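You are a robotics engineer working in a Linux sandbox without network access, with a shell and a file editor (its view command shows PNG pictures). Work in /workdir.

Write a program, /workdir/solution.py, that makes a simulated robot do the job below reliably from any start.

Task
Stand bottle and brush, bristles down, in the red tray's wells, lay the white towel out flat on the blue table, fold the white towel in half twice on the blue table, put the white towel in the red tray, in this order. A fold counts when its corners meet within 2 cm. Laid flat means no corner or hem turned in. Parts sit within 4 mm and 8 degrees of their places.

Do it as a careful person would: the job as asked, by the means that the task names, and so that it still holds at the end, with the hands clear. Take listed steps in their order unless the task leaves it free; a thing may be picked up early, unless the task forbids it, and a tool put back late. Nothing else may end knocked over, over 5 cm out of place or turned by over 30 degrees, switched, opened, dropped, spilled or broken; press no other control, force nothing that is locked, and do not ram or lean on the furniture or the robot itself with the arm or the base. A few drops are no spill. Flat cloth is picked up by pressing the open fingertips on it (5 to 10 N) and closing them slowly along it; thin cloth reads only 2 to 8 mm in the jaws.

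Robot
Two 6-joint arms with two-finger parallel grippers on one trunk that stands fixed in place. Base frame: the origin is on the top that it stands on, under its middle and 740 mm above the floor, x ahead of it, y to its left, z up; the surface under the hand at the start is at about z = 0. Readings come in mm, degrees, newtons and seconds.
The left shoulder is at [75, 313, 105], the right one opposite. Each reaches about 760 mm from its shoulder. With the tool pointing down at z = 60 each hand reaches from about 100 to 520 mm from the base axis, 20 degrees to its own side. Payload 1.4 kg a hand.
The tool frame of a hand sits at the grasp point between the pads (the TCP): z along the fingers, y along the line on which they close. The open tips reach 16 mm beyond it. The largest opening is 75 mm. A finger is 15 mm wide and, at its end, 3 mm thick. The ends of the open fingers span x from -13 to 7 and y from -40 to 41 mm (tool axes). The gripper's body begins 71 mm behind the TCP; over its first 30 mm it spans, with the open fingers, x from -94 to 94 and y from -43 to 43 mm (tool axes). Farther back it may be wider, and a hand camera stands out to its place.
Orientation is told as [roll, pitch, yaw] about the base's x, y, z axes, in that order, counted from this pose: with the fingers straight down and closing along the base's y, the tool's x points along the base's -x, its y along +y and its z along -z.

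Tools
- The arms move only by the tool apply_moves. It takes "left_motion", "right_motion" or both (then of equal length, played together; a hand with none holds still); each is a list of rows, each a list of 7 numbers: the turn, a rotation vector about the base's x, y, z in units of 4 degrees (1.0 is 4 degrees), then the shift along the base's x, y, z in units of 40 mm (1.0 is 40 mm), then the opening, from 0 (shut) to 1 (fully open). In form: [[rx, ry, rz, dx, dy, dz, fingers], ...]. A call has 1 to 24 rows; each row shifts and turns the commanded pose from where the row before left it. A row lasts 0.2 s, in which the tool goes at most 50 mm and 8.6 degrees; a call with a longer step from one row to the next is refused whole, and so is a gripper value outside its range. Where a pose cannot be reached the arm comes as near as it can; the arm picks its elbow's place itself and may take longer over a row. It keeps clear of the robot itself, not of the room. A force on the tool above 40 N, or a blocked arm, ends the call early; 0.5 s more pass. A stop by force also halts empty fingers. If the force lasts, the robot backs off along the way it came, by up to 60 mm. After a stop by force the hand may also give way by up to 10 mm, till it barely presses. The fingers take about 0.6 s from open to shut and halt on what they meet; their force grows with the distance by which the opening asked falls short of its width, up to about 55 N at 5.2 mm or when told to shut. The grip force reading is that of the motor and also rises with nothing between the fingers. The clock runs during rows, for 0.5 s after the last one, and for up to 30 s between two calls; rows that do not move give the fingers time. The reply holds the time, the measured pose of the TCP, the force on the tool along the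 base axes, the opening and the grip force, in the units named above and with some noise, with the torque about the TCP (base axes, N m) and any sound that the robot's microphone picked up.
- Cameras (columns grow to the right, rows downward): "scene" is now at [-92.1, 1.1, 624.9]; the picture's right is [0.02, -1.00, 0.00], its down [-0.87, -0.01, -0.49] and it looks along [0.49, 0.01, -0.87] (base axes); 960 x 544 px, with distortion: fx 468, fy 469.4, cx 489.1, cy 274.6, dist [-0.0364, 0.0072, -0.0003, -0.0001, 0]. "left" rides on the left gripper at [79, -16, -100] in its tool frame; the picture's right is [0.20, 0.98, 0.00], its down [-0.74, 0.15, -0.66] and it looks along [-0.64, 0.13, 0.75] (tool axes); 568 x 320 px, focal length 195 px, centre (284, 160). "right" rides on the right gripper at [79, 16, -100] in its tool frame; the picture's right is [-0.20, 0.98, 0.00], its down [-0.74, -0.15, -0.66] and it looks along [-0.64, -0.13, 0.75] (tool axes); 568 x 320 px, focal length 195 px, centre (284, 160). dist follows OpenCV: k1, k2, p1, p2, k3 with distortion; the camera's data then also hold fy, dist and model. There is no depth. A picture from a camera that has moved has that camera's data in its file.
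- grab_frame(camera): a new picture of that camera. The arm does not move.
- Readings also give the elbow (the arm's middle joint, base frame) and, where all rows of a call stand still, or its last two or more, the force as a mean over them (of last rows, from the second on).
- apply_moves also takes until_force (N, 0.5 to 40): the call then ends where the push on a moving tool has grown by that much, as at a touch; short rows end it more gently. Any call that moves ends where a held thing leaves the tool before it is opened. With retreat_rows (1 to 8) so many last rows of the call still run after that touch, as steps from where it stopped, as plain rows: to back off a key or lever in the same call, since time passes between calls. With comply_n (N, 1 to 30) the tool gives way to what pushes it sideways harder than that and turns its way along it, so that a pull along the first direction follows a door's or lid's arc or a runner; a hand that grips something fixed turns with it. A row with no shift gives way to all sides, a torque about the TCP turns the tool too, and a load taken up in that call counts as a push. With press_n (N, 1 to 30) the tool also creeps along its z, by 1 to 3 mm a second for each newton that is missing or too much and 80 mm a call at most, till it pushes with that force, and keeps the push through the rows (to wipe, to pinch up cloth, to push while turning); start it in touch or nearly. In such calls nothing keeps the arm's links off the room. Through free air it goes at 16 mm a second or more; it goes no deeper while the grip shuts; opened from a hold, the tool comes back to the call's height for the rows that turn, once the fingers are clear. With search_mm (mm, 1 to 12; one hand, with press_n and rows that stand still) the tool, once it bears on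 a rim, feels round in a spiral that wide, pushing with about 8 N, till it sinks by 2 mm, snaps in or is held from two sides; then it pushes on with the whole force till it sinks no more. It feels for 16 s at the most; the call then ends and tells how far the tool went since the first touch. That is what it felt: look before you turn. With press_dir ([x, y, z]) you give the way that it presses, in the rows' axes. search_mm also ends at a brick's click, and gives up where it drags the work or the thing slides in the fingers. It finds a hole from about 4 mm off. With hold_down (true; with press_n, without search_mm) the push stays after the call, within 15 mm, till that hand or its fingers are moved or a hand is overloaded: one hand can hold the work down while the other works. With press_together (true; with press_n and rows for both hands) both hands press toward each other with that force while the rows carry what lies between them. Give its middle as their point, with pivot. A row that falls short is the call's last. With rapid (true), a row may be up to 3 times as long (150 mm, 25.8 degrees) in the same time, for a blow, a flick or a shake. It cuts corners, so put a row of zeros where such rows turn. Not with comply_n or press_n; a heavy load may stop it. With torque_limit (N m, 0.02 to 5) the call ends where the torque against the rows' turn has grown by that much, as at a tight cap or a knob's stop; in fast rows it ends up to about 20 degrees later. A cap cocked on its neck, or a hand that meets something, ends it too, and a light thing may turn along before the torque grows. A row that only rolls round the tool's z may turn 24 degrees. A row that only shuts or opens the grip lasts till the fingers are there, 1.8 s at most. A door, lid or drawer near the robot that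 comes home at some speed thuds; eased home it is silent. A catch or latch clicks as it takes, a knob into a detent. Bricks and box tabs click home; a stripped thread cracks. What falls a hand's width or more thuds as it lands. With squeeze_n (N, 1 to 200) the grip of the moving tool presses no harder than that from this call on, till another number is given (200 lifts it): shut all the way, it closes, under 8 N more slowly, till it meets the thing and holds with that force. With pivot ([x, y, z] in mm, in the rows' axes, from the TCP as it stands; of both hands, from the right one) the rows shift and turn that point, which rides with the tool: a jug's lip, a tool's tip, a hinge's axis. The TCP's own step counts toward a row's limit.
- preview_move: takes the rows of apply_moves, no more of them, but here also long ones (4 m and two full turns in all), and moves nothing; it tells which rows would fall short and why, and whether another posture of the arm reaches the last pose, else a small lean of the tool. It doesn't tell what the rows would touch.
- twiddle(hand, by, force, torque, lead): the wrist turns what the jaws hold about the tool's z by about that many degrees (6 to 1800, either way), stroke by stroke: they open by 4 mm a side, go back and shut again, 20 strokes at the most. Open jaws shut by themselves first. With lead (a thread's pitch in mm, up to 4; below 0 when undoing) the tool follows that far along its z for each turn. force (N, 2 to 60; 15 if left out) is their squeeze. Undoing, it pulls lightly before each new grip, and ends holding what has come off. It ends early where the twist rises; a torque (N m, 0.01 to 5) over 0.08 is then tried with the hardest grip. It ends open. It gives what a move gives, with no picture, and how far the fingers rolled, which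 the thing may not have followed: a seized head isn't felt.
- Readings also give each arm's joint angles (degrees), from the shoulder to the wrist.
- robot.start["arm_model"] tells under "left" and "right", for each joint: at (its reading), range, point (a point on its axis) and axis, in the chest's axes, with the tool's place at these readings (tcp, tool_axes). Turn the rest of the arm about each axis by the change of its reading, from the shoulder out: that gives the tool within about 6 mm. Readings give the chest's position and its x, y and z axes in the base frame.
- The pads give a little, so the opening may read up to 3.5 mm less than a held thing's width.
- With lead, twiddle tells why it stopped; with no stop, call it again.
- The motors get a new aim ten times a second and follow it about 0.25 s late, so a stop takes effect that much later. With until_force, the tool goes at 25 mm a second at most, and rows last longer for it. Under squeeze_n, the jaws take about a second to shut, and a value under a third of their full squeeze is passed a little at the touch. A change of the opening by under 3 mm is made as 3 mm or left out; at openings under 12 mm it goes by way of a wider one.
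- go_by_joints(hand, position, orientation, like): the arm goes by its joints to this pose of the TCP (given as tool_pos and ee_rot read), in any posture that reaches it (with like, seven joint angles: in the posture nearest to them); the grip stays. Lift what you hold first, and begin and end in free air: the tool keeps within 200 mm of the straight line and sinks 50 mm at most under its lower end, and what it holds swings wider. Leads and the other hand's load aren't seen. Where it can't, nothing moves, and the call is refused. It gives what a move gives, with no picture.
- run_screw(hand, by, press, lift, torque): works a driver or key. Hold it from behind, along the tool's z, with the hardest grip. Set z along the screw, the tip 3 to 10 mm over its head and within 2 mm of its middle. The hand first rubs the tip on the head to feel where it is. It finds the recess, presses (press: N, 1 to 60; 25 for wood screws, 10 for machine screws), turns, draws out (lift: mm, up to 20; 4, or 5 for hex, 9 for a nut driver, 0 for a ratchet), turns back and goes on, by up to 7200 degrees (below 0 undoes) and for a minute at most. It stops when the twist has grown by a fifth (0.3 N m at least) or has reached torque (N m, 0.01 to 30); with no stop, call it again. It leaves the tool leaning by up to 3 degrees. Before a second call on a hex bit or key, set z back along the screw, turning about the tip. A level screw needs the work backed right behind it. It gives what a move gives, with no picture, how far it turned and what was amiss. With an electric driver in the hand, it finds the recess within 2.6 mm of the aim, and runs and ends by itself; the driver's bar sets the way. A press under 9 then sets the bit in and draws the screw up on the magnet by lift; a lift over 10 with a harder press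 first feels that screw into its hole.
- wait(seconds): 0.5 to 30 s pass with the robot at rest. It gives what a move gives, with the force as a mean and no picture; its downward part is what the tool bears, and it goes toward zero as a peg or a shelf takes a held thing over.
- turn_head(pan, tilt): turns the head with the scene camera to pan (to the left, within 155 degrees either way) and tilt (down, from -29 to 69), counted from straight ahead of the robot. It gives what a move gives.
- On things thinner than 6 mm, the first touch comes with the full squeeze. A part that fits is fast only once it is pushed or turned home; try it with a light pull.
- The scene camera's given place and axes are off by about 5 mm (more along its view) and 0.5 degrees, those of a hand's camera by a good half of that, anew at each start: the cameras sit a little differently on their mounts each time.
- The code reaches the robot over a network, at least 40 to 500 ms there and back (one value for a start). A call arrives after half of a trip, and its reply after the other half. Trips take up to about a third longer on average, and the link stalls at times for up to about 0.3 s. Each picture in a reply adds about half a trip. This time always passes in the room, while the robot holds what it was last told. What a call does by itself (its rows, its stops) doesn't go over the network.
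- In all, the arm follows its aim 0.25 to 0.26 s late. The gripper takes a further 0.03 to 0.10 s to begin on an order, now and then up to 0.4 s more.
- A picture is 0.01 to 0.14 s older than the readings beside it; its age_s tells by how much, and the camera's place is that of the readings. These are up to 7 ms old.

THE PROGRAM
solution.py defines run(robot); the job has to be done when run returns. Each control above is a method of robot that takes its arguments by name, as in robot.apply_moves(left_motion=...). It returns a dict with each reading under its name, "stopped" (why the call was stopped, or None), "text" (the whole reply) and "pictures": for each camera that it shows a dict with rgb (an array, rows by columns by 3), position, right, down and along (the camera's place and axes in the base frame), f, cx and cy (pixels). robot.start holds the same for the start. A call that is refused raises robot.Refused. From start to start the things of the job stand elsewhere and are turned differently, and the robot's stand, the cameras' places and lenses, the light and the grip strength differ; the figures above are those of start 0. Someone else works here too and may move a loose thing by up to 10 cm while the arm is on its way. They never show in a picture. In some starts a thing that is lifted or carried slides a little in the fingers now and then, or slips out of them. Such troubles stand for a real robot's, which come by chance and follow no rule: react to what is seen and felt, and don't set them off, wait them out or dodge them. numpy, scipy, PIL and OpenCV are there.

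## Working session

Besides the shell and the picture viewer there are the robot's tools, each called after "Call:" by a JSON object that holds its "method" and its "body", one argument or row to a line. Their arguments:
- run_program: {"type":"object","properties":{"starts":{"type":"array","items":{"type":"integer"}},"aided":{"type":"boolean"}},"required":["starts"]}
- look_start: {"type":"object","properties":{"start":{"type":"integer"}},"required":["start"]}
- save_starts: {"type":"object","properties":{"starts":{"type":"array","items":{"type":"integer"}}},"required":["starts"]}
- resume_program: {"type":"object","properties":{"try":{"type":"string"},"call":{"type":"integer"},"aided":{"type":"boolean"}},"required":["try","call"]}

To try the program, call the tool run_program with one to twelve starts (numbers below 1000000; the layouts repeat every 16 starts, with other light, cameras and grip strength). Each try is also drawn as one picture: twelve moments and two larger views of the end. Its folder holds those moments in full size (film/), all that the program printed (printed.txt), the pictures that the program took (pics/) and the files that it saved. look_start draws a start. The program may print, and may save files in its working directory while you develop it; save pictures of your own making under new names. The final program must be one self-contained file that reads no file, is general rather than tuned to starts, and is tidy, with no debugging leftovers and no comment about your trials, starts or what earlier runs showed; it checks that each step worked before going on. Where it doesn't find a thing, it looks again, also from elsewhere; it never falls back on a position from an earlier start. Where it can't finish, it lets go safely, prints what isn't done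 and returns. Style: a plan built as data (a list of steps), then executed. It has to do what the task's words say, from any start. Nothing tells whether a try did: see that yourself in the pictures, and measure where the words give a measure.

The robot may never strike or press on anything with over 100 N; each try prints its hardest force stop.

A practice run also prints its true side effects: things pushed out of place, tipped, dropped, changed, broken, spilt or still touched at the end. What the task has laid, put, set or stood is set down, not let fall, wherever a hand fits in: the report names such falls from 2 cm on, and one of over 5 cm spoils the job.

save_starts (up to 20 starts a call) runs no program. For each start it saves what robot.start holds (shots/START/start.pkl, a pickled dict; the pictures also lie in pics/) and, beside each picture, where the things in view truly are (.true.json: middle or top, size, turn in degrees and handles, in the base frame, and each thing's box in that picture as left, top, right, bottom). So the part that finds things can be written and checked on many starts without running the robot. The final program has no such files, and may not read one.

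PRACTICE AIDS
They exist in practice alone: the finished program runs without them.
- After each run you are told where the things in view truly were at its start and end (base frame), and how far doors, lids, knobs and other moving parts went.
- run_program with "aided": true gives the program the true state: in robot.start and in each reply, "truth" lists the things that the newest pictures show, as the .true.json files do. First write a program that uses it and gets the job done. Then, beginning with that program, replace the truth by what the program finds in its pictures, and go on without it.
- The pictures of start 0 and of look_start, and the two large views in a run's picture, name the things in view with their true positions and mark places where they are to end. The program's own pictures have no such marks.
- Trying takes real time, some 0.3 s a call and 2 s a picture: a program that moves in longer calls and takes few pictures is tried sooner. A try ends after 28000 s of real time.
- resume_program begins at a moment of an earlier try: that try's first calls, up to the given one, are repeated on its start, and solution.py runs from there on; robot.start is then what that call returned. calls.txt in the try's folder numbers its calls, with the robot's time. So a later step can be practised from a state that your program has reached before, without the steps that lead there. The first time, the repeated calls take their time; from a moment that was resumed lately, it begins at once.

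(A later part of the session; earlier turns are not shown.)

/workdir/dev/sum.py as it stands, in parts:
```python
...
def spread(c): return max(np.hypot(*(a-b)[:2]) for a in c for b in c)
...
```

Call:
{"method": "run_program", "body": {
  "starts": [264,265,266,267,268,269,270,271,272,273,274,275]
}}

```text
start 264: the program ran to its end; ended at 427 s after 267 calls; force stops 0; side effects: none; picture: runs/093_start264/film.png
truly, at the start (base frame, mm): green spotter bottle middle [464.0, 70.0, 62.0], turned -161.0 degrees; tamping brush middle [482.0, 248.0, 53.0], turned 1.0 degrees; white towel middle [281.0, -312.0, 9.0], its own corners [[329.0, -391.0, 9.0], [418.0, -111.0, 18.0], [119.0, -232.0, 3.0], [197.0, -511.0, 3.0]], 66% lying open; blue table top [265.0, -90.0, 0.0], turned -90.0 degrees; red tray top [265.0, 68.0, 4.0], turned 90.0 degrees; red tray middle [265.0, 100.0, 18.0], turned 90.0 degrees; red carpet disc middle [291.0, -670.0, 24.0], turned 90.0 degrees; blue carpet disc middle [237.0, -670.0, 24.0], turned 90.0 degrees; disc stand middle [210.0, -670.0, 9.0], turned 90.0 degrees; green carpet disc middle [183.0, -670.0, 24.0], turned 90.0 degrees
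truly, at the end (base frame, mm): green spotter bottle middle [221.0, 230.0, 66.0], turned -120.0 degrees; tamping brush middle [310.0, 231.0, 57.0], turned -88.0 degrees; white towel middle [259.0, 72.0, 17.0], its own corners [[347.0, -15.0, 12.0], [342.0, -8.0, 7.0], [349.0, -3.0, 29.0], [353.0, -10.0, 15.0]], 27% lying open; blue table top [265.0, -90.0, 0.0], turned -90.0 degrees; red tray top [265.0, 67.0, 4.0], turned 90.0 degrees; clear press plate middle [75.0, 730.0, 20.0], turned 90.0 degrees; collecting vial middle [144.0, -765.0, 28.0], turned 90.0 degrees; white extractor lid middle [65.0, -845.0, 21.0], turned 90.0 degrees; yellow carpet disc middle [129.0, -670.0, 24.0], turned 90.0 degrees; collecting vial middle [196.0, -765.0, 28.0], turned 90.0 degrees; plate board middle [165.0, 730.0, 9.0], turned 90.0 degrees; green carpet disc middle [183.0, -670.0, 24.0], turned 90.0 degrees; disc stand middle [210.0, -670.0, 9.0], turned 90.0 degrees; collecting vial middle [248.0, -765.0, 28.0], turned 90.0 degrees; leaflet middle [-109.0, -970.0, 133.0], turned 90.0 degrees; blue carpet disc middle [237.0, -670.0, 24.0], turned 90.0 degrees

start 265: the program ran to its end; ended at 413 s after 280 calls; force stops 0; side effects: none; picture: runs/093_start265/film.png
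truly, at the start (base frame, mm): green spotter bottle middle [423.0, 122.0, 62.0], turned -107.0 degrees; tamping brush middle [537.0, 190.0, 53.0], turned 138.0 degrees; white towel middle [300.0, -242.0, 9.0], its own corners [[330.0, -330.0, 9.0], [477.0, -75.0, 18.0], [160.0, -129.0, 3.0], [175.0, -418.0, 3.0]], 66% lying open; blue table top [265.0, 10.0, 0.0], turned -90.0 degrees; red tray top [265.0, 168.0, 4.0], turned 90.0 degrees; red tray middle [265.0, 200.0, 18.0], turned 90.0 degrees; red carpet disc middle [291.0, -570.0, 24.0], turned 90.0 degrees; blue carpet disc middle [237.0, -570.0, 24.0], turned 90.0 degrees; disc stand middle [210.0, -570.0, 9.0], turned 90.0 degrees; green carpet disc middle [183.0, -570.0, 24.0], turned 90.0 degrees; collecting vial middle [300.0, -665.0, 28.0], turned 90.0 degrees; yellow carpet disc middle [129.0, -570.0, 24.0], turned 90.0 degrees; collecting vial middle [248.0, -665.0, 28.0], turned 90.0 degrees; collecting vial middle [196.0, -665.0, 28.0], turned 90.0 degrees
truly, at the end (base frame, mm): green spotter bottle middle [221.0, 331.0, 66.0], turned -125.0 degrees; tamping brush middle [311.0, 331.0, 57.0], turned 90.0 degrees; white towel middle [278.0, 172.0, 16.0], its own corners [[355.0, 69.0, 12.0], [355.0, 79.0, 7.0], [355.0, 84.0, 27.0], [358.0, 77.0, 18.0]], 27% lying open; blue table top [265.0, 10.0, 0.0], turned -90.0 degrees; red tray top [265.0, 168.0, 4.0], turned 90.0 degrees; white extractor lid middle [65.0, -745.0, 21.0], turned 90.0 degrees; collecting vial middle [144.0, -665.0, 28.0], turned 90.0 degrees; leaflet middle [-109.0, -870.0, 133.0], turned 90.0 degrees; collecting vial middle [196.0, -665.0, 28.0], turned 90.0 degrees; clear press plate middle [75.0, 830.0, 20.0], turned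 90.0 degrees; yellow carpet disc middle [129.0, -570.0, 24.0], turned 90.0 degrees; residue extractor middle [222.0, -860.0, 46.0], turned 90.0 degrees; collecting vial middle [248.0, -665.0, 28.0], turned 90.0 degrees; green carpet disc middle [183.0, -570.0, 24.0], turned 90.0 degrees; plate board middle [165.0, 830.0, 9.0], turned 90.0 degrees; disc stand middle [210.0, -570.0, 9.0], turned 90.0 degrees

start 266: the program ran to its end; ended at 402 s after 261 calls; force stops 0; side effects: none; picture: runs/093_start266/film.png
truly, at the start (base frame, mm): green spotter bottle middle [436.0, 232.0, 62.0], turned 79.0 degrees; tamping brush middle [416.0, 381.0, 53.0], turned 150.0 degrees; white towel middle [277.0, -216.0, 9.0], its own corners [[331.0, -292.0, 9.0], [397.0, -5.0, 18.0], [109.0, -149.0, 3.0], [209.0, -421.0, 3.0]], 67% lying open; blue table top [265.0, 10.0, 0.0], turned -90.0 degrees; red tray top [265.0, 168.0, 4.0], turned 90.0 degrees; red tray middle [265.0, 200.0, 18.0], turned 90.0 degrees; red carpet disc middle [291.0, -570.0, 24.0], turned 90.0 degrees; blue carpet disc middle [237.0, -570.0, 24.0], turned 90.0 degrees; clear press plate middle [255.0, 830.0, 20.0], turned 90.0 degrees; disc stand middle [210.0, -570.0, 9.0], turned 90.0 degrees; clear press plate middle [165.0, 830.0, 20.0], turned 90.0 degrees; plate board middle [165.0, 830.0, 9.0], turned 90.0 degrees; green carpet disc middle [183.0, -570.0, 24.0], turned 90.0 degrees; collecting vial middle [300.0, -665.0, 28.0], turned 90.0 degrees; yellow carpet disc middle [129.0, -570.0, 24.0], turned 90.0 degrees; collecting vial middle [248.0, -665.0, 28.0], turned 90.0 degrees
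truly, at the end (base frame, mm): green spotter bottle middle [221.0, 331.0, 66.0], turned 45.0 degrees; tamping brush middle [311.0, 331.0, 57.0], turned 90.0 degrees; white towel middle [269.0, 183.0, 17.0], its own corners [[353.0, 93.0, 12.0], [354.0, 101.0, 7.0], [353.0, 98.0, 26.0], [354.0, 94.0, 18.0]], 26% lying open; blue table top [265.0, 10.0, 0.0], turned -90.0 degrees; red tray top [265.0, 168.0, 4.0], turned 90.0 degrees; white extractor lid middle [65.0, -745.0, 21.0], turned 90.0 degrees; collecting vial middle [144.0, -665.0, 28.0], turned 90.0 degrees; leaflet middle [-109.0, -870.0, 133.0], turned 90.0 degrees; collecting vial middle [196.0, -665.0, 28.0], turned 90.0 degrees; residue extractor middle [222.0, -860.0, 46.0], turned 90.0 degrees; yellow carpet disc middle [129.0, -570.0, 24.0], turned 90.0 degrees; collecting vial middle [248.0, -665.0, 28.0], turned 90.0 degrees; green carpet disc middle [183.0, -570.0, 24.0], turned 90.0 degrees; disc stand middle [210.0, -570.0, 9.0], turned 90.0 degrees; blue carpet disc middle [237.0, -570.0, 24.0], turned 90.0 degrees; collecting vial middle [300.0, -665.0, 28.0], turned 90.0 degrees

start 267: the program ran to its end; ended at 411 s after 287 calls; force stops 0; side effects: none; picture: runs/093_start267/film.png
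truly, at the start (base frame, mm): green spotter bottle middle [423.0, 241.0, 62.0], turned -60.0 degrees; tamping brush middle [512.0, 304.0, 53.0], turned 76.0 degrees; white towel middle [294.0, -281.0, 9.0], its own corners [[349.0, -356.0, 9.0], [411.0, -68.0, 18.0], [125.0, -217.0, 3.0], [230.0, -487.0, 3.0]], 67% lying open; blue table top [265.0, -40.0, 0.0], turned -90.0 degrees; red tray top [265.0, 118.0, 4.0], turned 90.0 degrees; red tray middle [265.0, 150.0, 18.0], turned 90.0 degrees; red carpet disc middle [291.0, -620.0, 24.0], turned 90.0 degrees; blue carpet disc middle [237.0, -620.0, 24.0], turned 90.0 degrees; disc stand middle [210.0, -620.0, 9.0], turned 90.0 degrees; green carpet disc middle [183.0, -620.0, 24.0], turned 90.0 degrees; yellow carpet disc middle [129.0, -620.0, 24.0], turned 90.0 degrees; collecting vial middle [300.0, -715.0, 28.0], turned 90.0 degrees
truly, at the end (base frame, mm): green spotter bottle middle [219.0, 281.0, 66.0], turned -22.0 degrees; tamping brush middle [310.0, 281.0, 57.0], turned 90.0 degrees; white towel middle [267.0, 120.0, 16.0], its own corners [[345.0, 24.0, 11.0], [347.0, 34.0, 7.0], [342.0, 28.0, 25.0], [347.0, 25.0, 17.0]], 27% lying open; blue table top [265.0, -40.0, 0.0], turned -90.0 degrees; red tray top [265.0, 118.0, 4.0], turned 90.0 degrees; white extractor lid middle [65.0, -795.0, 21.0], turned 90.0 degrees; collecting vial middle [144.0, -715.0, 28.0], turned 90.0 degrees; clear press plate middle [75.0, 780.0, 20.0], turned 90.0 degrees; leaflet middle [-109.0, -920.0, 133.0], turned 90.0 degrees; yellow carpet disc middle [129.0, -620.0, 24.0], turned 90.0 degrees; collecting vial middle [196.0, -715.0, 28.0], turned 90.0 degrees; plate board middle [165.0, 780.0, 9.0], turned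 90.0 degrees; green carpet disc middle [183.0, -620.0, 24.0], turned 90.0 degrees; collecting vial middle [248.0, -715.0, 28.0], turned 90.0 degrees; clear press plate middle [255.0, 780.0, 20.0], turned 90.0 degrees; residue extractor middle [222.0, -910.0, 46.0], turned 90.0 degrees

start 268: the program ran to its end; ended at 536 s after 298 calls; force stops 0; side effects: none; picture: runs/093_start268/film.png
truly, at the start (base frame, mm): green spotter bottle middle [416.0, 241.0, 62.0], turned -156.0 degrees; tamping brush middle [432.0, 111.0, 53.0], turned -105.0 degrees; white towel middle [322.0, -236.0, 9.0], its own corners [[321.0, -329.0, 9.0], [544.0, -138.0, 18.0], [227.0, -83.0, 3.0], [146.0, -362.0, 3.0]], 67% lying open; blue table top [265.0, 10.0, 0.0], turned -90.0 degrees; red tray top [265.0, 168.0, 4.0], turned 90.0 degrees; red tray middle [265.0, 200.0, 18.0], turned 90.0 degrees; red carpet disc middle [291.0, -570.0, 24.0], turned 90.0 degrees; blue carpet disc middle [237.0, -570.0, 24.0], turned 90.0 degrees; disc stand middle [210.0, -570.0, 9.0], turned 90.0 degrees; green carpet disc middle [183.0, -570.0, 24.0], turned 90.0 degrees; collecting vial middle [300.0, -665.0, 28.0], turned 90.0 degrees; yellow carpet disc middle [129.0, -570.0, 24.0], turned 90.0 degrees; collecting vial middle [248.0, -665.0, 28.0], turned 90.0 degrees; collecting vial middle [196.0, -665.0, 28.0], turned 90.0 degrees
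truly, at the end (base frame, mm): green spotter bottle middle [220.0, 331.0, 66.0], turned 167.0 degrees; tamping brush middle [311.0, 331.0, 57.0], turned -89.0 degrees; white towel middle [261.0, 167.0, 17.0], its own corners [[348.0, 78.0, 13.0], [344.0, 83.0, 7.0], [351.0, 86.0, 27.0], [349.0, 80.0, 18.0]], 27% lying open; blue table top [265.0, 10.0, 0.0], turned -90.0 degrees; red tray top [265.0, 168.0, 4.0], turned 90.0 degrees; white extractor lid middle [65.0, -745.0, 21.0], turned 90.0 degrees; leaflet middle [-109.0, -870.0, 133.0], turned 90.0 degrees; collecting vial middle [144.0, -665.0, 28.0], turned 90.0 degrees; clear press plate middle [75.0, 830.0, 20.0], turned 90.0 degrees; collecting vial middle [196.0, -665.0, 28.0], turned 90.0 degrees; residue extractor middle [222.0, -860.0, 46.0], turned 90.0 degrees; yellow carpet disc middle [129.0, -570.0, 24.0], turned 90.0 degrees; plate board middle [165.0, 830.0, 9.0], turned 90.0 degrees; collecting vial middle [248.0, -665.0, 28.0], turned 90.0 degrees; green carpet disc middle [183.0, -570.0, 24.0], turned 90.0 degrees; disc stand middle [210.0, -570.0, 9.0], turned 90.0 degrees
fold the towel in half again: the towel is not where it was

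start 269: the program ran to its end; ended at 452 s after 286 calls; force stops 0; side effects: none; picture: runs/093_start269/film.png
truly, at the start (base frame, mm): green spotter bottle middle [494.0, 352.0, 62.0], turned -1.0 degrees; tamping brush middle [427.0, 180.0, 53.0], turned 75.0 degrees; white towel middle [329.0, -194.0, 9.0], its own corners [[340.0, -286.0, 9.0], [536.0, -66.0, 18.0], [214.0, -54.0, 3.0], [171.0, -341.0, 3.0]], 67% lying open; blue table top [265.0, 10.0, 0.0], turned -90.0 degrees; red tray top [265.0, 168.0, 4.0], turned 90.0 degrees; red tray middle [265.0, 200.0, 18.0], turned 90.0 degrees; red carpet disc middle [291.0, -570.0, 24.0], turned 90.0 degrees; blue carpet disc middle [237.0, -570.0, 24.0], turned 90.0 degrees; disc stand middle [210.0, -570.0, 9.0], turned 90.0 degrees; clear press plate middle [255.0, 830.0, 20.0], turned 90.0 degrees; green carpet disc middle [183.0, -570.0, 24.0], turned 90.0 degrees; clear press plate middle [165.0, 830.0, 20.0], turned 90.0 degrees; plate board middle [165.0, 830.0, 9.0], turned 90.0 degrees; collecting vial middle [300.0, -665.0, 28.0], turned 90.0 degrees; yellow carpet disc middle [129.0, -570.0, 24.0], turned 90.0 degrees; collecting vial middle [248.0, -665.0, 28.0], turned 90.0 degrees
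truly, at the end (base frame, mm): green spotter bottle middle [219.0, 331.0, 66.0], turned 37.0 degrees; tamping brush middle [311.0, 332.0, 57.0], turned 90.0 degrees; white towel middle [277.0, 179.0, 16.0], its own corners [[357.0, 87.0, 11.0], [359.0, 98.0, 7.0], [358.0, 90.0, 27.0], [360.0, 91.0, 16.0]], 27% lying open; blue table top [265.0, 10.0, 0.0], turned -90.0 degrees; red tray top [265.0, 168.0, 4.0], turned 90.0 degrees; white extractor lid middle [65.0, -745.0, 21.0], turned 90.0 degrees; leaflet middle [-109.0, -870.0, 133.0], turned 90.0 degrees; collecting vial middle [144.0, -665.0, 28.0], turned 90.0 degrees; collecting vial middle [196.0, -665.0, 28.0], turned 90.0 degrees; residue extractor middle [222.0, -860.0, 46.0], turned 90.0 degrees; yellow carpet disc middle [129.0, -570.0, 24.0], turned 90.0 degrees; plate board middle [165.0, 830.0, 9.0], turned 90.0 degrees; collecting vial middle [248.0, -665.0, 28.0], turned 90.0 degrees; green carpet disc middle [183.0, -570.0, 24.0], turned 90.0 degrees; disc stand middle [210.0, -570.0, 9.0], turned 90.0 degrees; blue carpet disc middle [237.0, -570.0, 24.0], turned 90.0 degrees
stand the bottle in its well: the bottle is not in the fingers

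start 270: the program ran to its end; ended at 618 s after 394 calls; force stops 0; side effects: none; picture: runs/093_start270/film.png
truly, at the start (base frame, mm): green spotter bottle middle [414.0, 442.0, 62.0], turned -119.0 degrees; tamping brush middle [508.0, 315.0, 53.0], turned 20.0 degrees; white towel middle [238.0, -129.0, 9.0], its own corners [[279.0, -212.0, 9.0], [391.0, 60.0, 18.0], [83.0, -36.0, 3.0], [138.0, -321.0, 3.0]], 67% lying open; blue table top [265.0, 60.0, 0.0], turned -90.0 degrees; red tray top [265.0, 218.0, 4.0], turned 90.0 degrees; red carpet disc middle [291.0, -520.0, 24.0], turned 90.0 degrees; red tray middle [265.0, 250.0, 18.0], turned 90.0 degrees; blue carpet disc middle [237.0, -520.0, 24.0], turned 90.0 degrees; disc stand middle [210.0, -520.0, 9.0], turned 90.0 degrees; green carpet disc middle [183.0, -520.0, 24.0], turned 90.0 degrees; collecting vial middle [300.0, -615.0, 28.0], turned 90.0 degrees; yellow carpet disc middle [129.0, -520.0, 24.0], turned 90.0 degrees; collecting vial middle [248.0, -615.0, 28.0], turned 90.0 degrees; clear press plate middle [165.0, 880.0, 20.0], turned 90.0 degrees; clear press plate middle [255.0, 880.0, 20.0], turned 90.0 degrees; plate board middle [165.0, 880.0, 9.0], turned 90.0 degrees
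truly, at the end (base frame, mm): green spotter bottle middle [220.0, 381.0, 66.0], turned -78.0 degrees; tamping brush middle [311.0, 382.0, 57.0], turned 90.0 degrees; white towel middle [262.0, 224.0, 17.0], its own corners [[343.0, 126.0, 13.0], [341.0, 136.0, 7.0], [339.0, 135.0, 27.0], [340.0, 130.0, 19.0]], 26% lying open; blue table top [265.0, 60.0, 0.0], turned -90.0 degrees; red tray top [265.0, 218.0, 4.0], turned 90.0 degrees; leaflet middle [-109.0, -820.0, 133.0], turned 90.0 degrees; white extractor lid middle [65.0, -695.0, 21.0], turned 90.0 degrees; residue extractor middle [222.0, -810.0, 46.0], turned 90.0 degrees; collecting vial middle [196.0, -615.0, 28.0], turned 90.0 degrees; clear press plate middle [75.0, 880.0, 20.0], turned 90.0 degrees; yellow carpet disc middle [129.0, -520.0, 24.0], turned 90.0 degrees; plate board middle [165.0, 880.0, 9.0], turned 90.0 degrees; collecting vial middle [248.0, -615.0, 28.0], turned 90.0 degrees; green carpet disc middle [183.0, -520.0, 24.0], turned 90.0 degrees; collecting vial middle [300.0, -615.0, 28.0], turned 90.0 degrees; disc stand middle [210.0, -520.0, 9.0], turned 90.0 degrees

start 271: the program ran to its end; ended at 520 s after 326 calls; force stops 0; side effects: none; picture: runs/093_start271/film.png
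truly, at the start (base frame, mm): green spotter bottle middle [537.0, 229.0, 62.0], turned -44.0 degrees; tamping brush middle [499.0, 307.0, 53.0], turned 177.0 degrees; white towel middle [246.0, -147.0, 9.0], its own corners [[295.0, -226.0, 9.0], [380.0, 56.0, 18.0], [83.0, -69.0, 3.0], [165.0, -348.0, 3.0]], 67% lying open; blue table top [265.0, 110.0, 0.0], turned -90.0 degrees; red tray top [265.0, 268.0, 4.0], turned 90.0 degrees; red tray middle [265.0, 300.0, 18.0], turned 90.0 degrees; red carpet disc middle [291.0, -470.0, 24.0], turned 90.0 degrees; disc stand middle [210.0, -470.0, 9.0], turned 90.0 degrees; green carpet disc middle [183.0, -470.0, 24.0], turned 90.0 degrees; collecting vial middle [300.0, -565.0, 28.0], turned 90.0 degrees; collecting vial middle [248.0, -565.0, 28.0], turned 90.0 degrees; yellow carpet disc middle [129.0, -470.0, 24.0], turned 90.0 degrees; collecting vial middle [196.0, -565.0, 28.0], turned 90.0 degrees; collecting vial middle [144.0, -565.0, 28.0], turned 90.0 degrees
truly, at the end (base frame, mm): green spotter bottle middle [221.0, 431.0, 66.0], turned -50.0 degrees; tamping brush middle [311.0, 430.0, 57.0], turned 90.0 degrees; white towel middle [274.0, 264.0, 17.0], its own corners [[359.0, 166.0, 11.0], [343.0, 158.0, 13.0], [345.0, 170.0, 19.0], [352.0, 180.0, 22.0]], 26% lying open; blue table top [265.0, 110.0, 0.0], turned -90.0 degrees; red tray top [265.0, 268.0, 4.0], turned 90.0 degrees; leaflet middle [-109.0, -770.0, 133.0], turned 90.0 degrees; white extractor lid middle [65.0, -645.0, 21.0], turned 90.0 degrees; residue extractor middle [222.0, -760.0, 46.0], turned 90.0 degrees; collecting vial middle [144.0, -565.0, 28.0], turned 90.0 degrees; collecting vial middle [196.0, -565.0, 28.0],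 turned 90.0 degrees; collecting vial middle [248.0, -565.0, 28.0], turned 90.0 degrees; yellow carpet disc middle [129.0, -470.0, 24.0], turned 90.0 degrees; green carpet disc middle [183.0, -470.0, 24.0], turned 90.0 degrees; collecting vial middle [300.0, -565.0, 28.0], turned 90.0 degrees; disc stand middle [210.0, -470.0, 9.0], turned 90.0 degrees; blue carpet disc middle [237.0, -470.0, 24.0], turned 90.0 degrees

start 272: the program ran to its end; ended at 465 s after 249 calls; force stops 0; side effects: none; picture: runs/093_start272/film.png
truly, at the start (base frame, mm): green spotter bottle middle [471.0, 396.0, 62.0], turned 180.0 degrees; tamping brush middle [511.0, 201.0, 53.0], turned -144.0 degrees; white towel middle [343.0, -215.0, 9.0], its own corners [[350.0, -307.0, 9.0], [555.0, -96.0, 18.0], [234.0, -71.0, 3.0], [179.0, -355.0, 3.0]], 67% lying open; blue table top [265.0, 10.0, 0.0], turned -90.0 degrees; red tray top [265.0, 168.0, 4.0], turned 90.0 degrees; red tray middle [265.0, 200.0, 18.0], turned 90.0 degrees; red carpet disc middle [291.0, -570.0, 24.0], turned 90.0 degrees; blue carpet disc middle [237.0, -570.0, 24.0], turned 90.0 degrees; clear press plate middle [255.0, 830.0, 20.0], turned 90.0 degrees; disc stand middle [210.0, -570.0, 9.0], turned 90.0 degrees; clear press plate middle [165.0, 830.0, 20.0], turned 90.0 degrees; green carpet disc middle [183.0, -570.0, 24.0], turned 90.0 degrees; plate board middle [165.0, 830.0, 9.0], turned 90.0 degrees; clear press plate middle [75.0, 830.0, 20.0], turned 90.0 degrees; collecting vial middle [300.0, -665.0, 28.0], turned 90.0 degrees; yellow carpet disc middle [129.0, -570.0, 24.0], turned 90.0 degrees
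truly, at the end (base frame, mm): green spotter bottle middle [221.0, 332.0, 66.0], turned -147.0 degrees; tamping brush middle [311.0, 331.0, 57.0], turned -90.0 degrees; white towel middle [269.0, 170.0, 16.0], its own corners [[341.0, 68.0, 12.0], [344.0, 78.0, 7.0], [342.0, 74.0, 24.0], [341.0, 67.0, 18.0]], 27% lying open; blue table top [265.0, 10.0, 0.0], turned -90.0 degrees; red tray top [265.0, 168.0, 4.0], turned 90.0 degrees; white extractor lid middle [65.0, -745.0, 21.0], turned 90.0 degrees; leaflet middle [-109.0, -870.0, 133.0], turned 90.0 degrees; collecting vial middle [144.0, -665.0, 28.0], turned 90.0 degrees; clear press plate middle [75.0, 830.0, 20.0], turned 90.0 degrees; collecting vial middle [196.0, -665.0, 28.0], turned 90.0 degrees; residue extractor middle [222.0, -860.0, 46.0], turned 90.0 degrees; yellow carpet disc middle [129.0, -570.0, 24.0], turned 90.0 degrees; plate board middle [165.0, 830.0, 9.0], turned 90.0 degrees; collecting vial middle [248.0, -665.0, 28.0], turned 90.0 degrees; green carpet disc middle [183.0, -570.0, 24.0], turned 90.0 degrees; disc stand middle [210.0, -570.0, 9.0], turned 90.0 degrees

start 273: the program ran to its end; ended at 423 s after 306 calls; force stops 0; side effects: none; picture: runs/093_start273/film.png
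truly, at the start (base frame, mm): green spotter bottle middle [452.0, 267.0, 62.0], turned 42.0 degrees; tamping brush middle [479.0, 104.0, 53.0], turned 165.0 degrees; white towel middle [327.0, -183.0, 9.0], its own corners [[318.0, -276.0, 9.0], [557.0, -104.0, 18.0], [245.0, -23.0, 3.0], [141.0, -293.0, 3.0]], 67% lying open; blue table top [265.0, 10.0, 0.0], turned -90.0 degrees; red tray top [265.0, 168.0, 4.0], turned 90.0 degrees; red tray middle [265.0, 200.0, 18.0], turned 90.0 degrees; red carpet disc middle [291.0, -570.0, 24.0], turned 90.0 degrees; blue carpet disc middle [237.0, -570.0, 24.0], turned 90.0 degrees; disc stand middle [210.0, -570.0, 9.0], turned 90.0 degrees; green carpet disc middle [183.0, -570.0, 24.0], turned 90.0 degrees; clear press plate middle [255.0, 830.0, 20.0], turned 90.0 degrees; clear press plate middle [165.0, 830.0, 20.0], turned 90.0 degrees; plate board middle [165.0, 830.0, 9.0], turned 90.0 degrees; collecting vial middle [300.0, -665.0, 28.0], turned 90.0 degrees; yellow carpet disc middle [129.0, -570.0, 24.0], turned 90.0 degrees; clear press plate middle [75.0, 830.0, 20.0], turned 90.0 degrees
truly, at the end (base frame, mm): green spotter bottle middle [219.0, 331.0, 66.0], turned 1.0 degrees; tamping brush middle [310.0, 331.0, 57.0], turned -90.0 degrees; white towel middle [260.0, 176.0, 17.0], its own corners [[332.0, 79.0, 12.0], [326.0, 80.0, 7.0], [329.0, 81.0, 25.0], [329.0, 68.0, 15.0]], 27% lying open; blue table top [265.0, 10.0, 0.0], turned -90.0 degrees; red tray top [265.0, 168.0, 4.0], turned 90.0 degrees; white extractor lid middle [65.0, -745.0, 21.0], turned 90.0 degrees; leaflet middle [-109.0, -870.0, 133.0], turned 90.0 degrees; collecting vial middle [144.0, -665.0, 28.0], turned 90.0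 degrees; collecting vial middle [196.0, -665.0, 28.0], turned 90.0 degrees; residue extractor middle [222.0, -860.0, 46.0], turned 90.0 degrees; yellow carpet disc middle [129.0, -570.0, 24.0], turned 90.0 degrees; collecting vial middle [248.0, -665.0, 28.0], turned 90.0 degrees; green carpet disc middle [183.0, -570.0, 24.0], turned 90.0 degrees; plate board middle [165.0, 830.0, 9.0], turned 90.0 degrees; disc stand middle [210.0, -570.0, 9.0], turned 90.0 degrees; blue carpet disc middle [237.0, -570.0, 24.0], turned 90.0 degrees

start 274: the program ran to its end; ended at 483 s after 334 calls; force stops 0; side effects: none; picture: runs/093_start274/film.png
truly, at the start (base frame, mm): green spotter bottle middle [456.0, 115.0, 62.0], turned 118.0 degrees; tamping brush middle [476.0, 297.0, 53.0], turned 25.0 degrees; white towel middle [354.0, -200.0, 9.0], its own corners [[397.0, -282.0, 9.0], [503.0, -8.0, 18.0], [198.0, -110.0, 3.0], [258.0, -394.0, 3.0]], 67% lying open; blue table top [265.0, 10.0, 0.0], turned -90.0 degrees; red tray top [265.0, 168.0, 4.0], turned 90.0 degrees; red tray middle [265.0, 200.0, 18.0], turned 90.0 degrees; red carpet disc middle [291.0, -570.0, 24.0], turned 90.0 degrees; blue carpet disc middle [237.0, -570.0, 24.0], turned 90.0 degrees; disc stand middle [210.0, -570.0, 9.0], turned 90.0 degrees; green carpet disc middle [183.0, -570.0, 24.0], turned 90.0 degrees; collecting vial middle [300.0, -665.0, 28.0], turned 90.0 degrees; yellow carpet disc middle [129.0, -570.0, 24.0], turned 90.0 degrees; collecting vial middle [248.0, -665.0, 28.0], turned 90.0 degrees; collecting vial middle [196.0, -665.0, 28.0], turned 90.0 degrees
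truly, at the end (base frame, mm): green spotter bottle middle [219.0, 331.0, 66.0], turned 97.0 degrees; tamping brush middle [311.0, 330.0, 57.0], turned 90.0 degrees; white towel middle [263.0, 174.0, 17.0], its own corners [[335.0, 71.0, 13.0], [336.0, 75.0, 7.0], [345.0, 87.0, 22.0], [333.0, 75.0, 18.0]], 27% lying open; blue table top [265.0, 10.0, 0.0], turned -90.0 degrees; red tray top [265.0, 168.0, 4.0], turned 90.0 degrees; white extractor lid middle [65.0, -745.0, 21.0], turned 90.0 degrees; collecting vial middle [144.0, -665.0, 28.0], turned 90.0 degrees; leaflet middle [-109.0, -870.0, 133.0], turned 90.0 degrees; collecting vial middle [196.0, -665.0, 28.0], turned 90.0 degrees; clear press plate middle [75.0, 830.0, 20.0], turned 90.0 degrees; yellow carpet disc middle [129.0, -570.0, 24.0], turned 90.0 degrees; residue extractor middle [222.0, -860.0, 46.0], turned 90.0 degrees; collecting vial middle [248.0, -665.0, 28.0], turned 90.0 degrees; green carpet disc middle [183.0, -570.0, 24.0], turned 90.0 degrees; plate board middle [165.0, 830.0, 9.0], turned 90.0 degrees; disc stand middle [210.0, -570.0, 9.0], turned 90.0 degrees
fold the towel in half: a hand was stopped while it carried the towel

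start 275: the program ran to its end; ended at 396 s after 267 calls; force stops 0; side effects: none; picture: runs/093_start275/film.png
truly, at the start (base frame, mm): green spotter bottle middle [426.0, 75.0, 62.0], turned -162.0 degrees; tamping brush middle [414.0, 279.0, 53.0], turned -138.0 degrees; white towel middle [285.0, -236.0, 9.0], its own corners [[341.0, -310.0, 9.0], [401.0, -22.0, 18.0], [116.0, -173.0, 3.0], [222.0, -443.0, 3.0]], 67% lying open; blue table top [265.0, 10.0, 0.0], turned -90.0 degrees; red tray top [265.0, 168.0, 4.0], turned 90.0 degrees; red tray middle [265.0, 200.0, 18.0], turned 90.0 degrees; red carpet disc middle [291.0, -570.0, 24.0], turned 90.0 degrees; blue carpet disc middle [237.0, -570.0, 24.0], turned 90.0 degrees; disc stand middle [210.0, -570.0, 9.0], turned 90.0 degrees; green carpet disc middle [183.0, -570.0, 24.0], turned 90.0 degrees; collecting vial middle [300.0, -665.0, 28.0], turned 90.0 degrees; yellow carpet disc middle [129.0, -570.0, 24.0], turned 90.0 degrees; collecting vial middle [248.0, -665.0, 28.0], turned 90.0 degrees; collecting vial middle [196.0, -665.0, 28.0], turned 90.0 degrees
truly, at the end (base frame, mm): green spotter bottle middle [219.0, 330.0, 66.0], turned -171.0 degrees; tamping brush middle [310.0, 331.0, 57.0], turned -90.0 degrees; white towel middle [254.0, 171.0, 17.0], its own corners [[335.0, 76.0, 12.0], [330.0, 82.0, 7.0], [338.0, 83.0, 24.0], [335.0, 77.0, 18.0]], 27% lying open; blue table top [265.0, 10.0, 0.0], turned -90.0 degrees; red tray top [265.0, 168.0, 4.0], turned 90.0 degrees; white extractor lid middle [65.0, -745.0, 21.0], turned 90.0 degrees; collecting vial middle [144.0, -665.0, 28.0], turned 90.0 degrees; leaflet middle [-109.0, -870.0, 133.0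], turned 90.0 degrees; collecting vial middle [196.0, -665.0, 28.0], turned 90.0 degrees; yellow carpet disc middle [129.0, -570.0, 24.0], turned 90.0 degrees; residue extractor middle [222.0, -860.0, 46.0], turned 90.0 degrees; collecting vial middle [248.0, -665.0, 28.0], turned 90.0 degrees; green carpet disc middle [183.0, -570.0, 24.0], turned 90.0 degrees; plate board middle [165.0, 830.0, 9.0], turned 90.0 degrees; disc stand middle [210.0, -570.0, 9.0], turned 90.0 degrees; blue carpet disc middle [237.0, -570.0, 24.0], turned 90.0 degrees
```

```bash
cd /workdir; cat > dev/spread.py <<'E'
import numpy as np,itertools
def sp(c):
    c=np.array(c,float); return max(np.linalg.norm((a-b)[:2]) for a,b in itertools.combinations(c,2)), max(np.linalg.norm(a-b) for a,b in itertools.combinations(c,2))
E
python3 - <<'E'
exec(open('dev/spread.py').read())
C={264:[[347,-15,12],[342,-8,7],[349,-3,29],[353,-10,15]],265:[[355,69,12],[355,79,7],[355,84,27],[358,77,18]],266:[[353,93,12],[354,101,7],[353,98,26],[354,94,18]],267:[[345,24,11],[347,34,7],[342,28,25],[347,25,17]],268:[[348,78,13],[344,83,7],[351,86,27],[349,80,18]],269:[[357,87,11],[359,98,7],[358,90,27],[360,91,16]],270:[[343,126,13],[341,136,7],[339,135,27],[340,130,19]],271:[[359,166,11],[343,158,13],[345,170,19],[352,180,22]],272:[[341,68,12],[344,78,7],[342,74,24],[341,67,18]],273:[[332,79,12],[326,80,7],[329,81,25],[329,68,15]],274:[[335,71,13],[336,75,7],[345,87,22],[333,75,18]],275:[[335,76,12],[330,82,7],[338,83,24],[335,77,18]]}
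for k,c in C.items(): print(k,np.round(sp(c),1))
E
sed -n 200,500p src/i_cloth.py
```

```text
264 [12.2 23.6]
265 [15.  21.2]
266 [ 8.1 19.3]
267 [10.2 19.6]
268 [ 8.5 21.4]
269 [11.2 21.6]
270 [10.2 20.1]
271 [23.8 25.4]
272 [11.4 17.6]
273 [13.  18.3]
274 [18.9 21.2]
275 [ 8.1 18.8]
def smooth_towel(cell, towel):
    """Draw the towel square and taut by two corners."""
    lane, nearest = towel_lane(cell), min(corner[0] for corner in towel.near.values())
    least = nearest_hem(lane["right"], 16)
    if nearest > least + 8:
        corners, outward, x = towel.near, -towel.ahead, max(min(nearest - 35, 220), least)
    else:
        corners, outward = towel.far, towel.ahead
        x = min(max(max(corner[0] for corner in towel.far.values()) + 20, least + TOWEL_WIDTH + 10), 535)
    slide(cell, towel, {hand: corners[hand] - 30 * outward + 32 * INWARD[hand] * towel.left for hand in HANDS},
          {hand: np.array([x, lane[hand] - 4 * INWARD[hand], 0]) - corners[hand] for hand in HANDS})


def turn_over(cell, towel):
    """Take the towel up by its near corners and lay it down anew."""
    margin = max(12, (TOWEL_LENGTH - towel.lengths()[0]) / 2)
    crowding = np.clip(towel.near["left"][1] + 25 - cell.in_tray([0, -165, 0])[1], 0, 40)
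    hems = {"left": towel.corner(towel.left - towel.ahead)[2], "right": towel.corner(-towel.left - towel.ahead)[1]}
    take_near_corners(cell, towel, {"left": (13 + crowding) * hems["left"], "right": 17 * hems["right"]},
                      (MIDDLING_PINCH, DEEP_PINCH))
    lay_towel(cell, {"left": margin + crowding, "right": margin}, 5)


def flatten_towel(cell):
    """Spread a crumpled towel; smooth one that is laid out, or turn it over where smoothing is not enough."""
    towel = survey_towel(cell)
    spread, before, cell.towel_was = towel.area / TOWEL_LENGTH / TOWEL_WIDTH, cell.towel_was, "missed"
    if spread < 0.66 or np.ptp(towel.outline @ towel.left) < 0.89 * TOWEL_LENGTH:
        try:
            take_long_edge(cell, towel)
        except OutOfReach:
            fetch_towel(cell, towel)
            return
        lay_towel(cell, {"left": 18, "right": 36}, 55 if cell.rig.opening("left") > 3.9 else 12)
        cell.towel_was = "laid"
    elif before == "smoothed" and not towel.is_flat() or before == "laid" and spread < 0.93:
        turn_over(cell, towel)
        cell.towel_was = "laid"
    else:
        cell.towel_was = "smoothed"
        smooth_towel(cell, towel)


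def towel_lies_flat(cell):
    """Flat, all on the blue table, and with room for a hand at both near corners."""
    towel = survey_towel(cell)
    NOTE('flat', towel.lengths(), towel.depths(), towel.is_flat(), round(towel.area / TOWEL_LENGTH / TOWEL_WIDTH, 3))  #D
    return (towel.is_flat() and over_table(towel.outline, cell.table, 3).all() and abs(bearing(towel.ahead)) < 5
            and towel.near["left"][1] < cell.in_tray([0, -165, 0])[1] - 18
            and towel.near["right"][0] > nearest_hem(towel.near["right"][1], 6))


# ---------------------------------------------------------------- folding and stowing it

def fold_away(cell):
    """First fold: both hands lay the near corners on the far ones.

    They stop short by the lip that unrolls from the fingers. The upper layer is laid a little to the right,
    for it comes out longer on the inside of the second fold; less so where that drags the lower layer along.
    """
    rig, towel = cell.rig, survey_towel(cell)
    ahead = level(sum(towel.far.values()) - sum(towel.near.values()))
    inward = {hand: INWARD[hand] * left_of(ahead) for hand in HANDS}
    offsets = {"left": 24.5 * inward["left"] - 11.5 * ahead, "right": 8.5 * inward["right"] - 8 * ahead}
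    room = min(towel.near["right"][0] - nearest_hem(towel.near["right"][1]), towel.near["left"][0] - 160)
    pull = -ahead * np.clip(room, 8, 85)
    starts, far, twists = {}, {}, {}
    sightings = take_near_corners(cell, towel, {"left": 13 * inward["left"], "right": 17 * inward["right"]},
                                  (FINE_PINCH, FIRM_PINCH, MIDDLING_PINCH))
    for hand, (near, twists[hand]) in sightings.items():
        starts[hand] = near + (offsets[hand] @ inward[hand]) * inward[hand] + pull
        far[hand] = towel.far[hand] + near - towel.near[hand] + pull
        NOTE('held', hand, rig.fingertips(hand) - near)  #D
    cell.look('scene')  #D

    def pose(hand, share, z):
        tips = at_height(starts[hand] + share * (far[hand] + offsets[hand] - starts[hand]), z)
        position, rotation = tool_pose(hand, tips, facing(bearing(ahead) - 90 + twists[hand]))
        return position + share * sag(rotation) * (UP - 0.65 * left_of(ahead)), rotation

    def arc(*stations):
        return {hand: [pose(hand, *station) for station in stations] for hand in HANDS}

    def sight():
        """Follow the far corners; gives how much the right one has moved ahead."""
        before = far["right"]
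        far.update({hand: corner_seen(cell, hand, far[hand], ahead, inward[hand]) for hand in HANDS})
        return (far["right"] - before) @ ahead

    def miss(hand):
        return (far[hand] + offsets[hand] - rig.fingertips(hand)) @ ahead

    def close_in(share, z, within):
        carry(rig, arc((share, z)), 10)
        rig.settle({hand: pose(hand, share, z)[0] for hand in HANDS}, within)

    def take_back(hand):
        done = (rig.fingertips(hand) - starts[hand]) @ ahead / TOWEL_WIDTH
        rig.move({hand: [pose(hand, share, z) for share, z in stations[::-1] if share <= max(done, 0)]}, pace=16)

    stations = (0.0, 16), (0.08, 45), (0.28, 88), (0.5, 103), (0.7, 84), (0.8, 58), (0.86, 44)
    carry(rig, arc(stations[0]), 8)
    SHOW('pulled'); cell.look('scene')  #D
    try:
        carry(rig, arc(*stations[1:]), 16)
    except Trouble:
        for hand in sorted(HANDS, key=rig.opening):
            take_back(hand) if rig.opening(hand) > EMPTY else rig.withdraw([hand])
        raise
    sight()
    for station in ((0.965, 30, 2.0), (1.0, 20, 1.5)):
        close_in(*station)
        easing = np.clip(0.35 * (sight() - 4), 0, 3)
        NOTE('easing', easing)  #D
        offsets["left"] += easing * left_of(ahead)
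        offsets["right"] += easing * (left_of(ahead) + 0.8 * ahead)
    with suppress(Trouble):
        way = level(rig.rotation("left")[:, 1])
        hem = cloth_beyond(cell.look("left"), rig.fingertips("left") - 16 * UP + 16 * left_of(way), way)
        lip = 17 + np.clip(8 * (rig.opening("left") - 2.3), -4, 4)
        NOTE('hem', hem, lip, round(miss('left'), 1))  #D
        far["left"] = far["left"] + ahead * np.clip(hem - lip - miss("left"), -8, 8)
    if max(abs(miss(hand)) for hand in HANDS) > 1.5:
        NOTE('chase')  #D
        carry(rig, arc((1.0, 34)), 10)
        close_in(1.0, 20, 1.2)
    SHOW('over'); NOTE('tips', rig.fingertips('left'), rig.fingertips('right')); cell.look('left'); cell.look('right'); cell.look('scene')  #D
    rig.play({hand: [(0 * UP, 4 * ahead, gap) for gap in (14, 28)] for hand in HANDS})
    rig.shift(HANDS, 14 * ahead + 6 * UP, 70 * UP, pace=12)


def folded_once(cell):
    towel = survey_towel(cell)
    NOTE('size', towel.lengths(), towel.depths())  #D
    return towel.measures(TOWEL_LENGTH, TOWEL_WIDTH / 2, 18)


def folded_twice(cell):
    towel = survey_towel(cell)
    NOTE('size', towel.lengths(), towel.depths())  #D
    return towel.measures(TOWEL_LENGTH / 2, TOWEL_WIDTH / 2, 38)


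def draw_strip(cell):
    """Slide the folded strip in line with the tray, with room for a hand between them."""
    towel, lane = survey_towel(cell), towel_lane(cell, 18)
    length, back = towel.lengths().mean(), towel.depths().mean() / 2 - 38
    ends = {hand: (towel.near[hand] + towel.far[hand]) / 2 for hand in HANDS}
    goals = {hand: np.array([cell.tray[0][0] - 3, lane["right"] + length * (hand == "left"), 0]) for hand in HANDS}
    along = level(ends["left"] - ends["right"])
    spots = {hand: ends[hand] + 60 * INWARD[hand] * along + back * left_of(along) for hand in HANDS}
    slide(cell, towel, spots, {hand: goals[hand] + [-back, 60 * INWARD[hand], 0] - spots[hand] for hand in HANDS})


def strip_in_line(cell):
    towel = survey_towel(cell)
    ends = {hand: (towel.near[hand] + towel.far[hand]) / 2 for hand in HANDS}
    NOTE('in line', *ends.values())  #D
    return (towel.measures(TOWEL_LENGTH, TOWEL_WIDTH / 2, 30) and over_table(towel.outline, cell.table, 0).all()
            and all(abs(end[0] - cell.tray[0][0]) < 24 for end in ends.values())
            and ends["left"][1] < cell.in_tray([0, -165, 0])[1] - 36)


def fold_across(cell):
    """Second fold: the right hand lays the strip's left end on its right end, crease on crease."""
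    rig, towel = cell.rig, survey_towel(cell)
    across = level(towel.far["right"] + towel.near["right"] - towel.far["left"] - towel.near["left"])
    ahead, grip = left_of(across), 76
    marks, middles = {}, {}
    for hand, outward in (("left", -across), ("right", across)):
        crease = towel.edge(towel.near[hand] + 40 * ahead - 35 * outward, -ahead)
        marks[hand], middles[hand] = (towel.edge(crease + depth * ahead, outward) for depth in (20, grip))

    def pose(tips, twist, tilt, lean=0.0):
        return tool_pose("right", tips, pointing(pointing(facing(bearing(ahead) + twist), ahead, lean), -across, tilt))

    def sight(end, tilt):
        rig.travel({"right": pose(marks[end] + 10 * ahead + 36 * UP, 0, tilt)}, gap=12)
        seen, twist = seen_by_hand(cell, "right", towel, marks[end])
        return seen - marks[end], twist

    def reach(tips, twist):
        rig.go("right", *pose(tips, twist, 40), pace=10)
        rig.settle({"right": pose(tips, twist, 40)[0]}, 1.2)

    def margins(tips, twist):
        """How far the crease lies behind the fingertips, and the strip's right end beside them."""
        view, (back, outward) = cell.look("right"), (turn(UP * twist) @ way for way in (-ahead, across))
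        return (55 + cloth_beyond(view, tips + 55 * back - 20 * outward, back),
                cloth_beyond(view, tips + 16 * back, outward))

    end_error, last_twist = sight("right", 40)
    trial = middles["right"] + end_error - 14 * ahead - 24 * across
    reach(trial + 30 * UP, last_twist - 7)
    rig.bear_down("right", 3)
    top = rig.fingertips("right")[2]
    SHOW('touch', ['right']); NOTE('touch margins', rig.fingertips('right'), 0, 0)  #D
    rig.lift_off(["right"])
    reach(trial + (top + 15) * UP, last_twist - 7)
    behind, beyond = margins(at_height(rig.fingertips("right"), top), last_twist)
    target = at_height(rig.fingertips("right") + (grip + 2 - behind) * ahead + (beyond - 6) * across, top + 15)
    NOTE('dry', beyond, behind, rig.fingertips('right'), middles['right'], end_error)  #D

    error = sight("left", -MIDDLING_PINCH.tilt)[0]
    _, twist = pinch(cell, "right", towel, middles["left"], 0 * UP, across, bearing(ahead), MIDDLING_PINCH,
                     hover=34, trust=(0, 20), error=error)
    start, last_twist = rig.fingertips("right"), last_twist - 7
    lean = max(np.degrees(np.arcsin(rig.rotation("right")[:, 2] @ ahead)) - 3, 0)
    target = target + lean * across
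    NOTE('held', start, 0, 0, lean, middles['left'], error); cell.look('scene')  #D

    def arc(*stations):
        return {"right": [pose(at_height(start + share * (target - start), z), twist + share * (last_twist - twist),
                               tilt, lean) for share, z, tilt in stations]}

    carry(rig, arc((0.08, 62, -8), (0.28, 127, 0), (0.5, 156, 15), (0.7, 137, 30), (0.86, 96, 40), (0.94, 56, 40)), 16)
    SHOW('short', ['right']); cell.look('scene'); cell.look('right')  #D
    carry(rig, arc((1.0, target[2], 40)), 10)
    rig.settle({"right": arc((1.0, target[2], 40))["right"][0][0]}, 1.2)
    SHOW('over', ['right']); NOTE('tips', rig.fingertips('right'), target); cell.look('right'); cell.look('scene')  #D
    rig.fingers(["right"], 22, rows=2)
    rig.shift(["right"], 25 * across + 15 * UP, 10 * across + 55 * UP, pace=12)


def scoop_crease(cell, towel, crease):
    """Slide the left hand's lower finger under the packet's crease and close on all its layers."""
    rig, inward, gap = cell.rig, -towel.left, 54
    rotation = pointing(facing(bearing(towel.ahead)), inward, 63)
    hover = crease - 42 * inward + 25 * UP - rotation @ (BETWEEN_TIPS + [0, gap / 2, 0])
    rig.travel({"left": (hover, rotation)}, gap=gap)
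    rig.settle({"left": hover}, 2.5)
    still_there(cell, towel)
    touch_down(rig, "left", 4)
    floor = rig.position("left")[2]
    rig.lift_off(["left"], 2)
    for way in (17, 22):
        rig.nudge({"left": way * inward}, pace=7.5)
        rig.bear_down("left", 2, floor + 2.5, rows=4)
    if rig.position("left")[2] > floor + 4.5:
        raise Trouble("the finger has not come down beside the crease")
    rig.nudge({"left": 15 * inward + 2 * UP}, pace=5)
    SHOW('under', ['left']); cell.look('left')  #D
    openings = *range(gap - 4, 20, -4), 14, 7, 0, 0
    rig.play({"left": [(0 * UP, -1.2 * UP * (20 < opening < 46), opening) for opening in openings]})


def nip_crease(cell, crease):
    """Take the packet's crease from above, as is needed where it lies by or in the tray."""
    rig = cell.rig
    if cell.from_tray(crease)[1] > 70:
        raise Trouble("no hand fits between the towel and the wells")
    rig.travel({"left": tool_pose("left", crease + cell.tray_shift + [0, -10, 80], facing(0))}, gap=44)
    rig.nudge({"left": -55 * UP}, pace=6, until_force=12)
    rig.press(["left"], 5, rows=10)
    rig.fingers(["left"], 0, rows=7, press_n=5, press_dir=[0, 0, -1])


def stow_towel(cell):
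    """Take the packet by its crease and draw it over the rim into the tray, until its open end is inside too."""
    rig, towel = cell.rig, survey_towel(cell)
    crease = towel.edge((sum(towel.near.values()) + sum(towel.far.values())) / 4 + 15 * towel.ahead, towel.left)
    if cell.from_tray(crease)[1] < -320:
        scoop_crease(cell, towel, crease)
    else:
        nip_crease(cell, crease)
    rig.tighten("left")
    rig.lift_off(["left"])
    SHOW('crease', ['left']); cell.look('scene'); cell.look('left')  #D
    still_holding(rig, ["left"])

    def poses(*stations):
        return [(cell.in_tray([15, y, z]) + cell.tray_shift, pointing(facing(0), heading(-90), tilt))
                for y, z, tilt in stations if y > min(cell.from_tray(crease)[1], 10)]

    lifted = rig.position("left") + [0, 25, 28], pointing(rig.rotation("left"), heading(90), 13)
    carry(rig, {"left": [lifted] + poses((-250, 85, 35), (-180, 125, 30), (-80, 135, 30))}, 14)
    SHOW('raised', ['left']); cell.look('scene')  #D
    carry(rig, {"left": poses((-20, 112, 30), (20, 77, 15), (42, 46, 0))}, 14)
    more = 0.0
    while more < 35 and (end := packet_end(cell)) < -143:
        more += min(-138 - end, 13)
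        NOTE('more', more, end)  #D
        carry(rig, {"left": poses((42 + more, 46, -0.6 * more))}, 10)
    NOTE('more', more)  #D
    SHOW('stowed', ['left']); cell.look('scene')  #D
    rig.fingers(["left"], 36)
    rig.shift(["left"], [0, -10 - more, 90], pace=15)


def towel_in_tray(cell):
    outline = cell.from_tray(survey_towel(cell).outline)
    NOTE('in tray', outline.min(0), outline.max(0))  #D
    return bool(np.all((outline[:, :2] > [-110, -163]) & (outline[:, :2] < [130, 125])))
```

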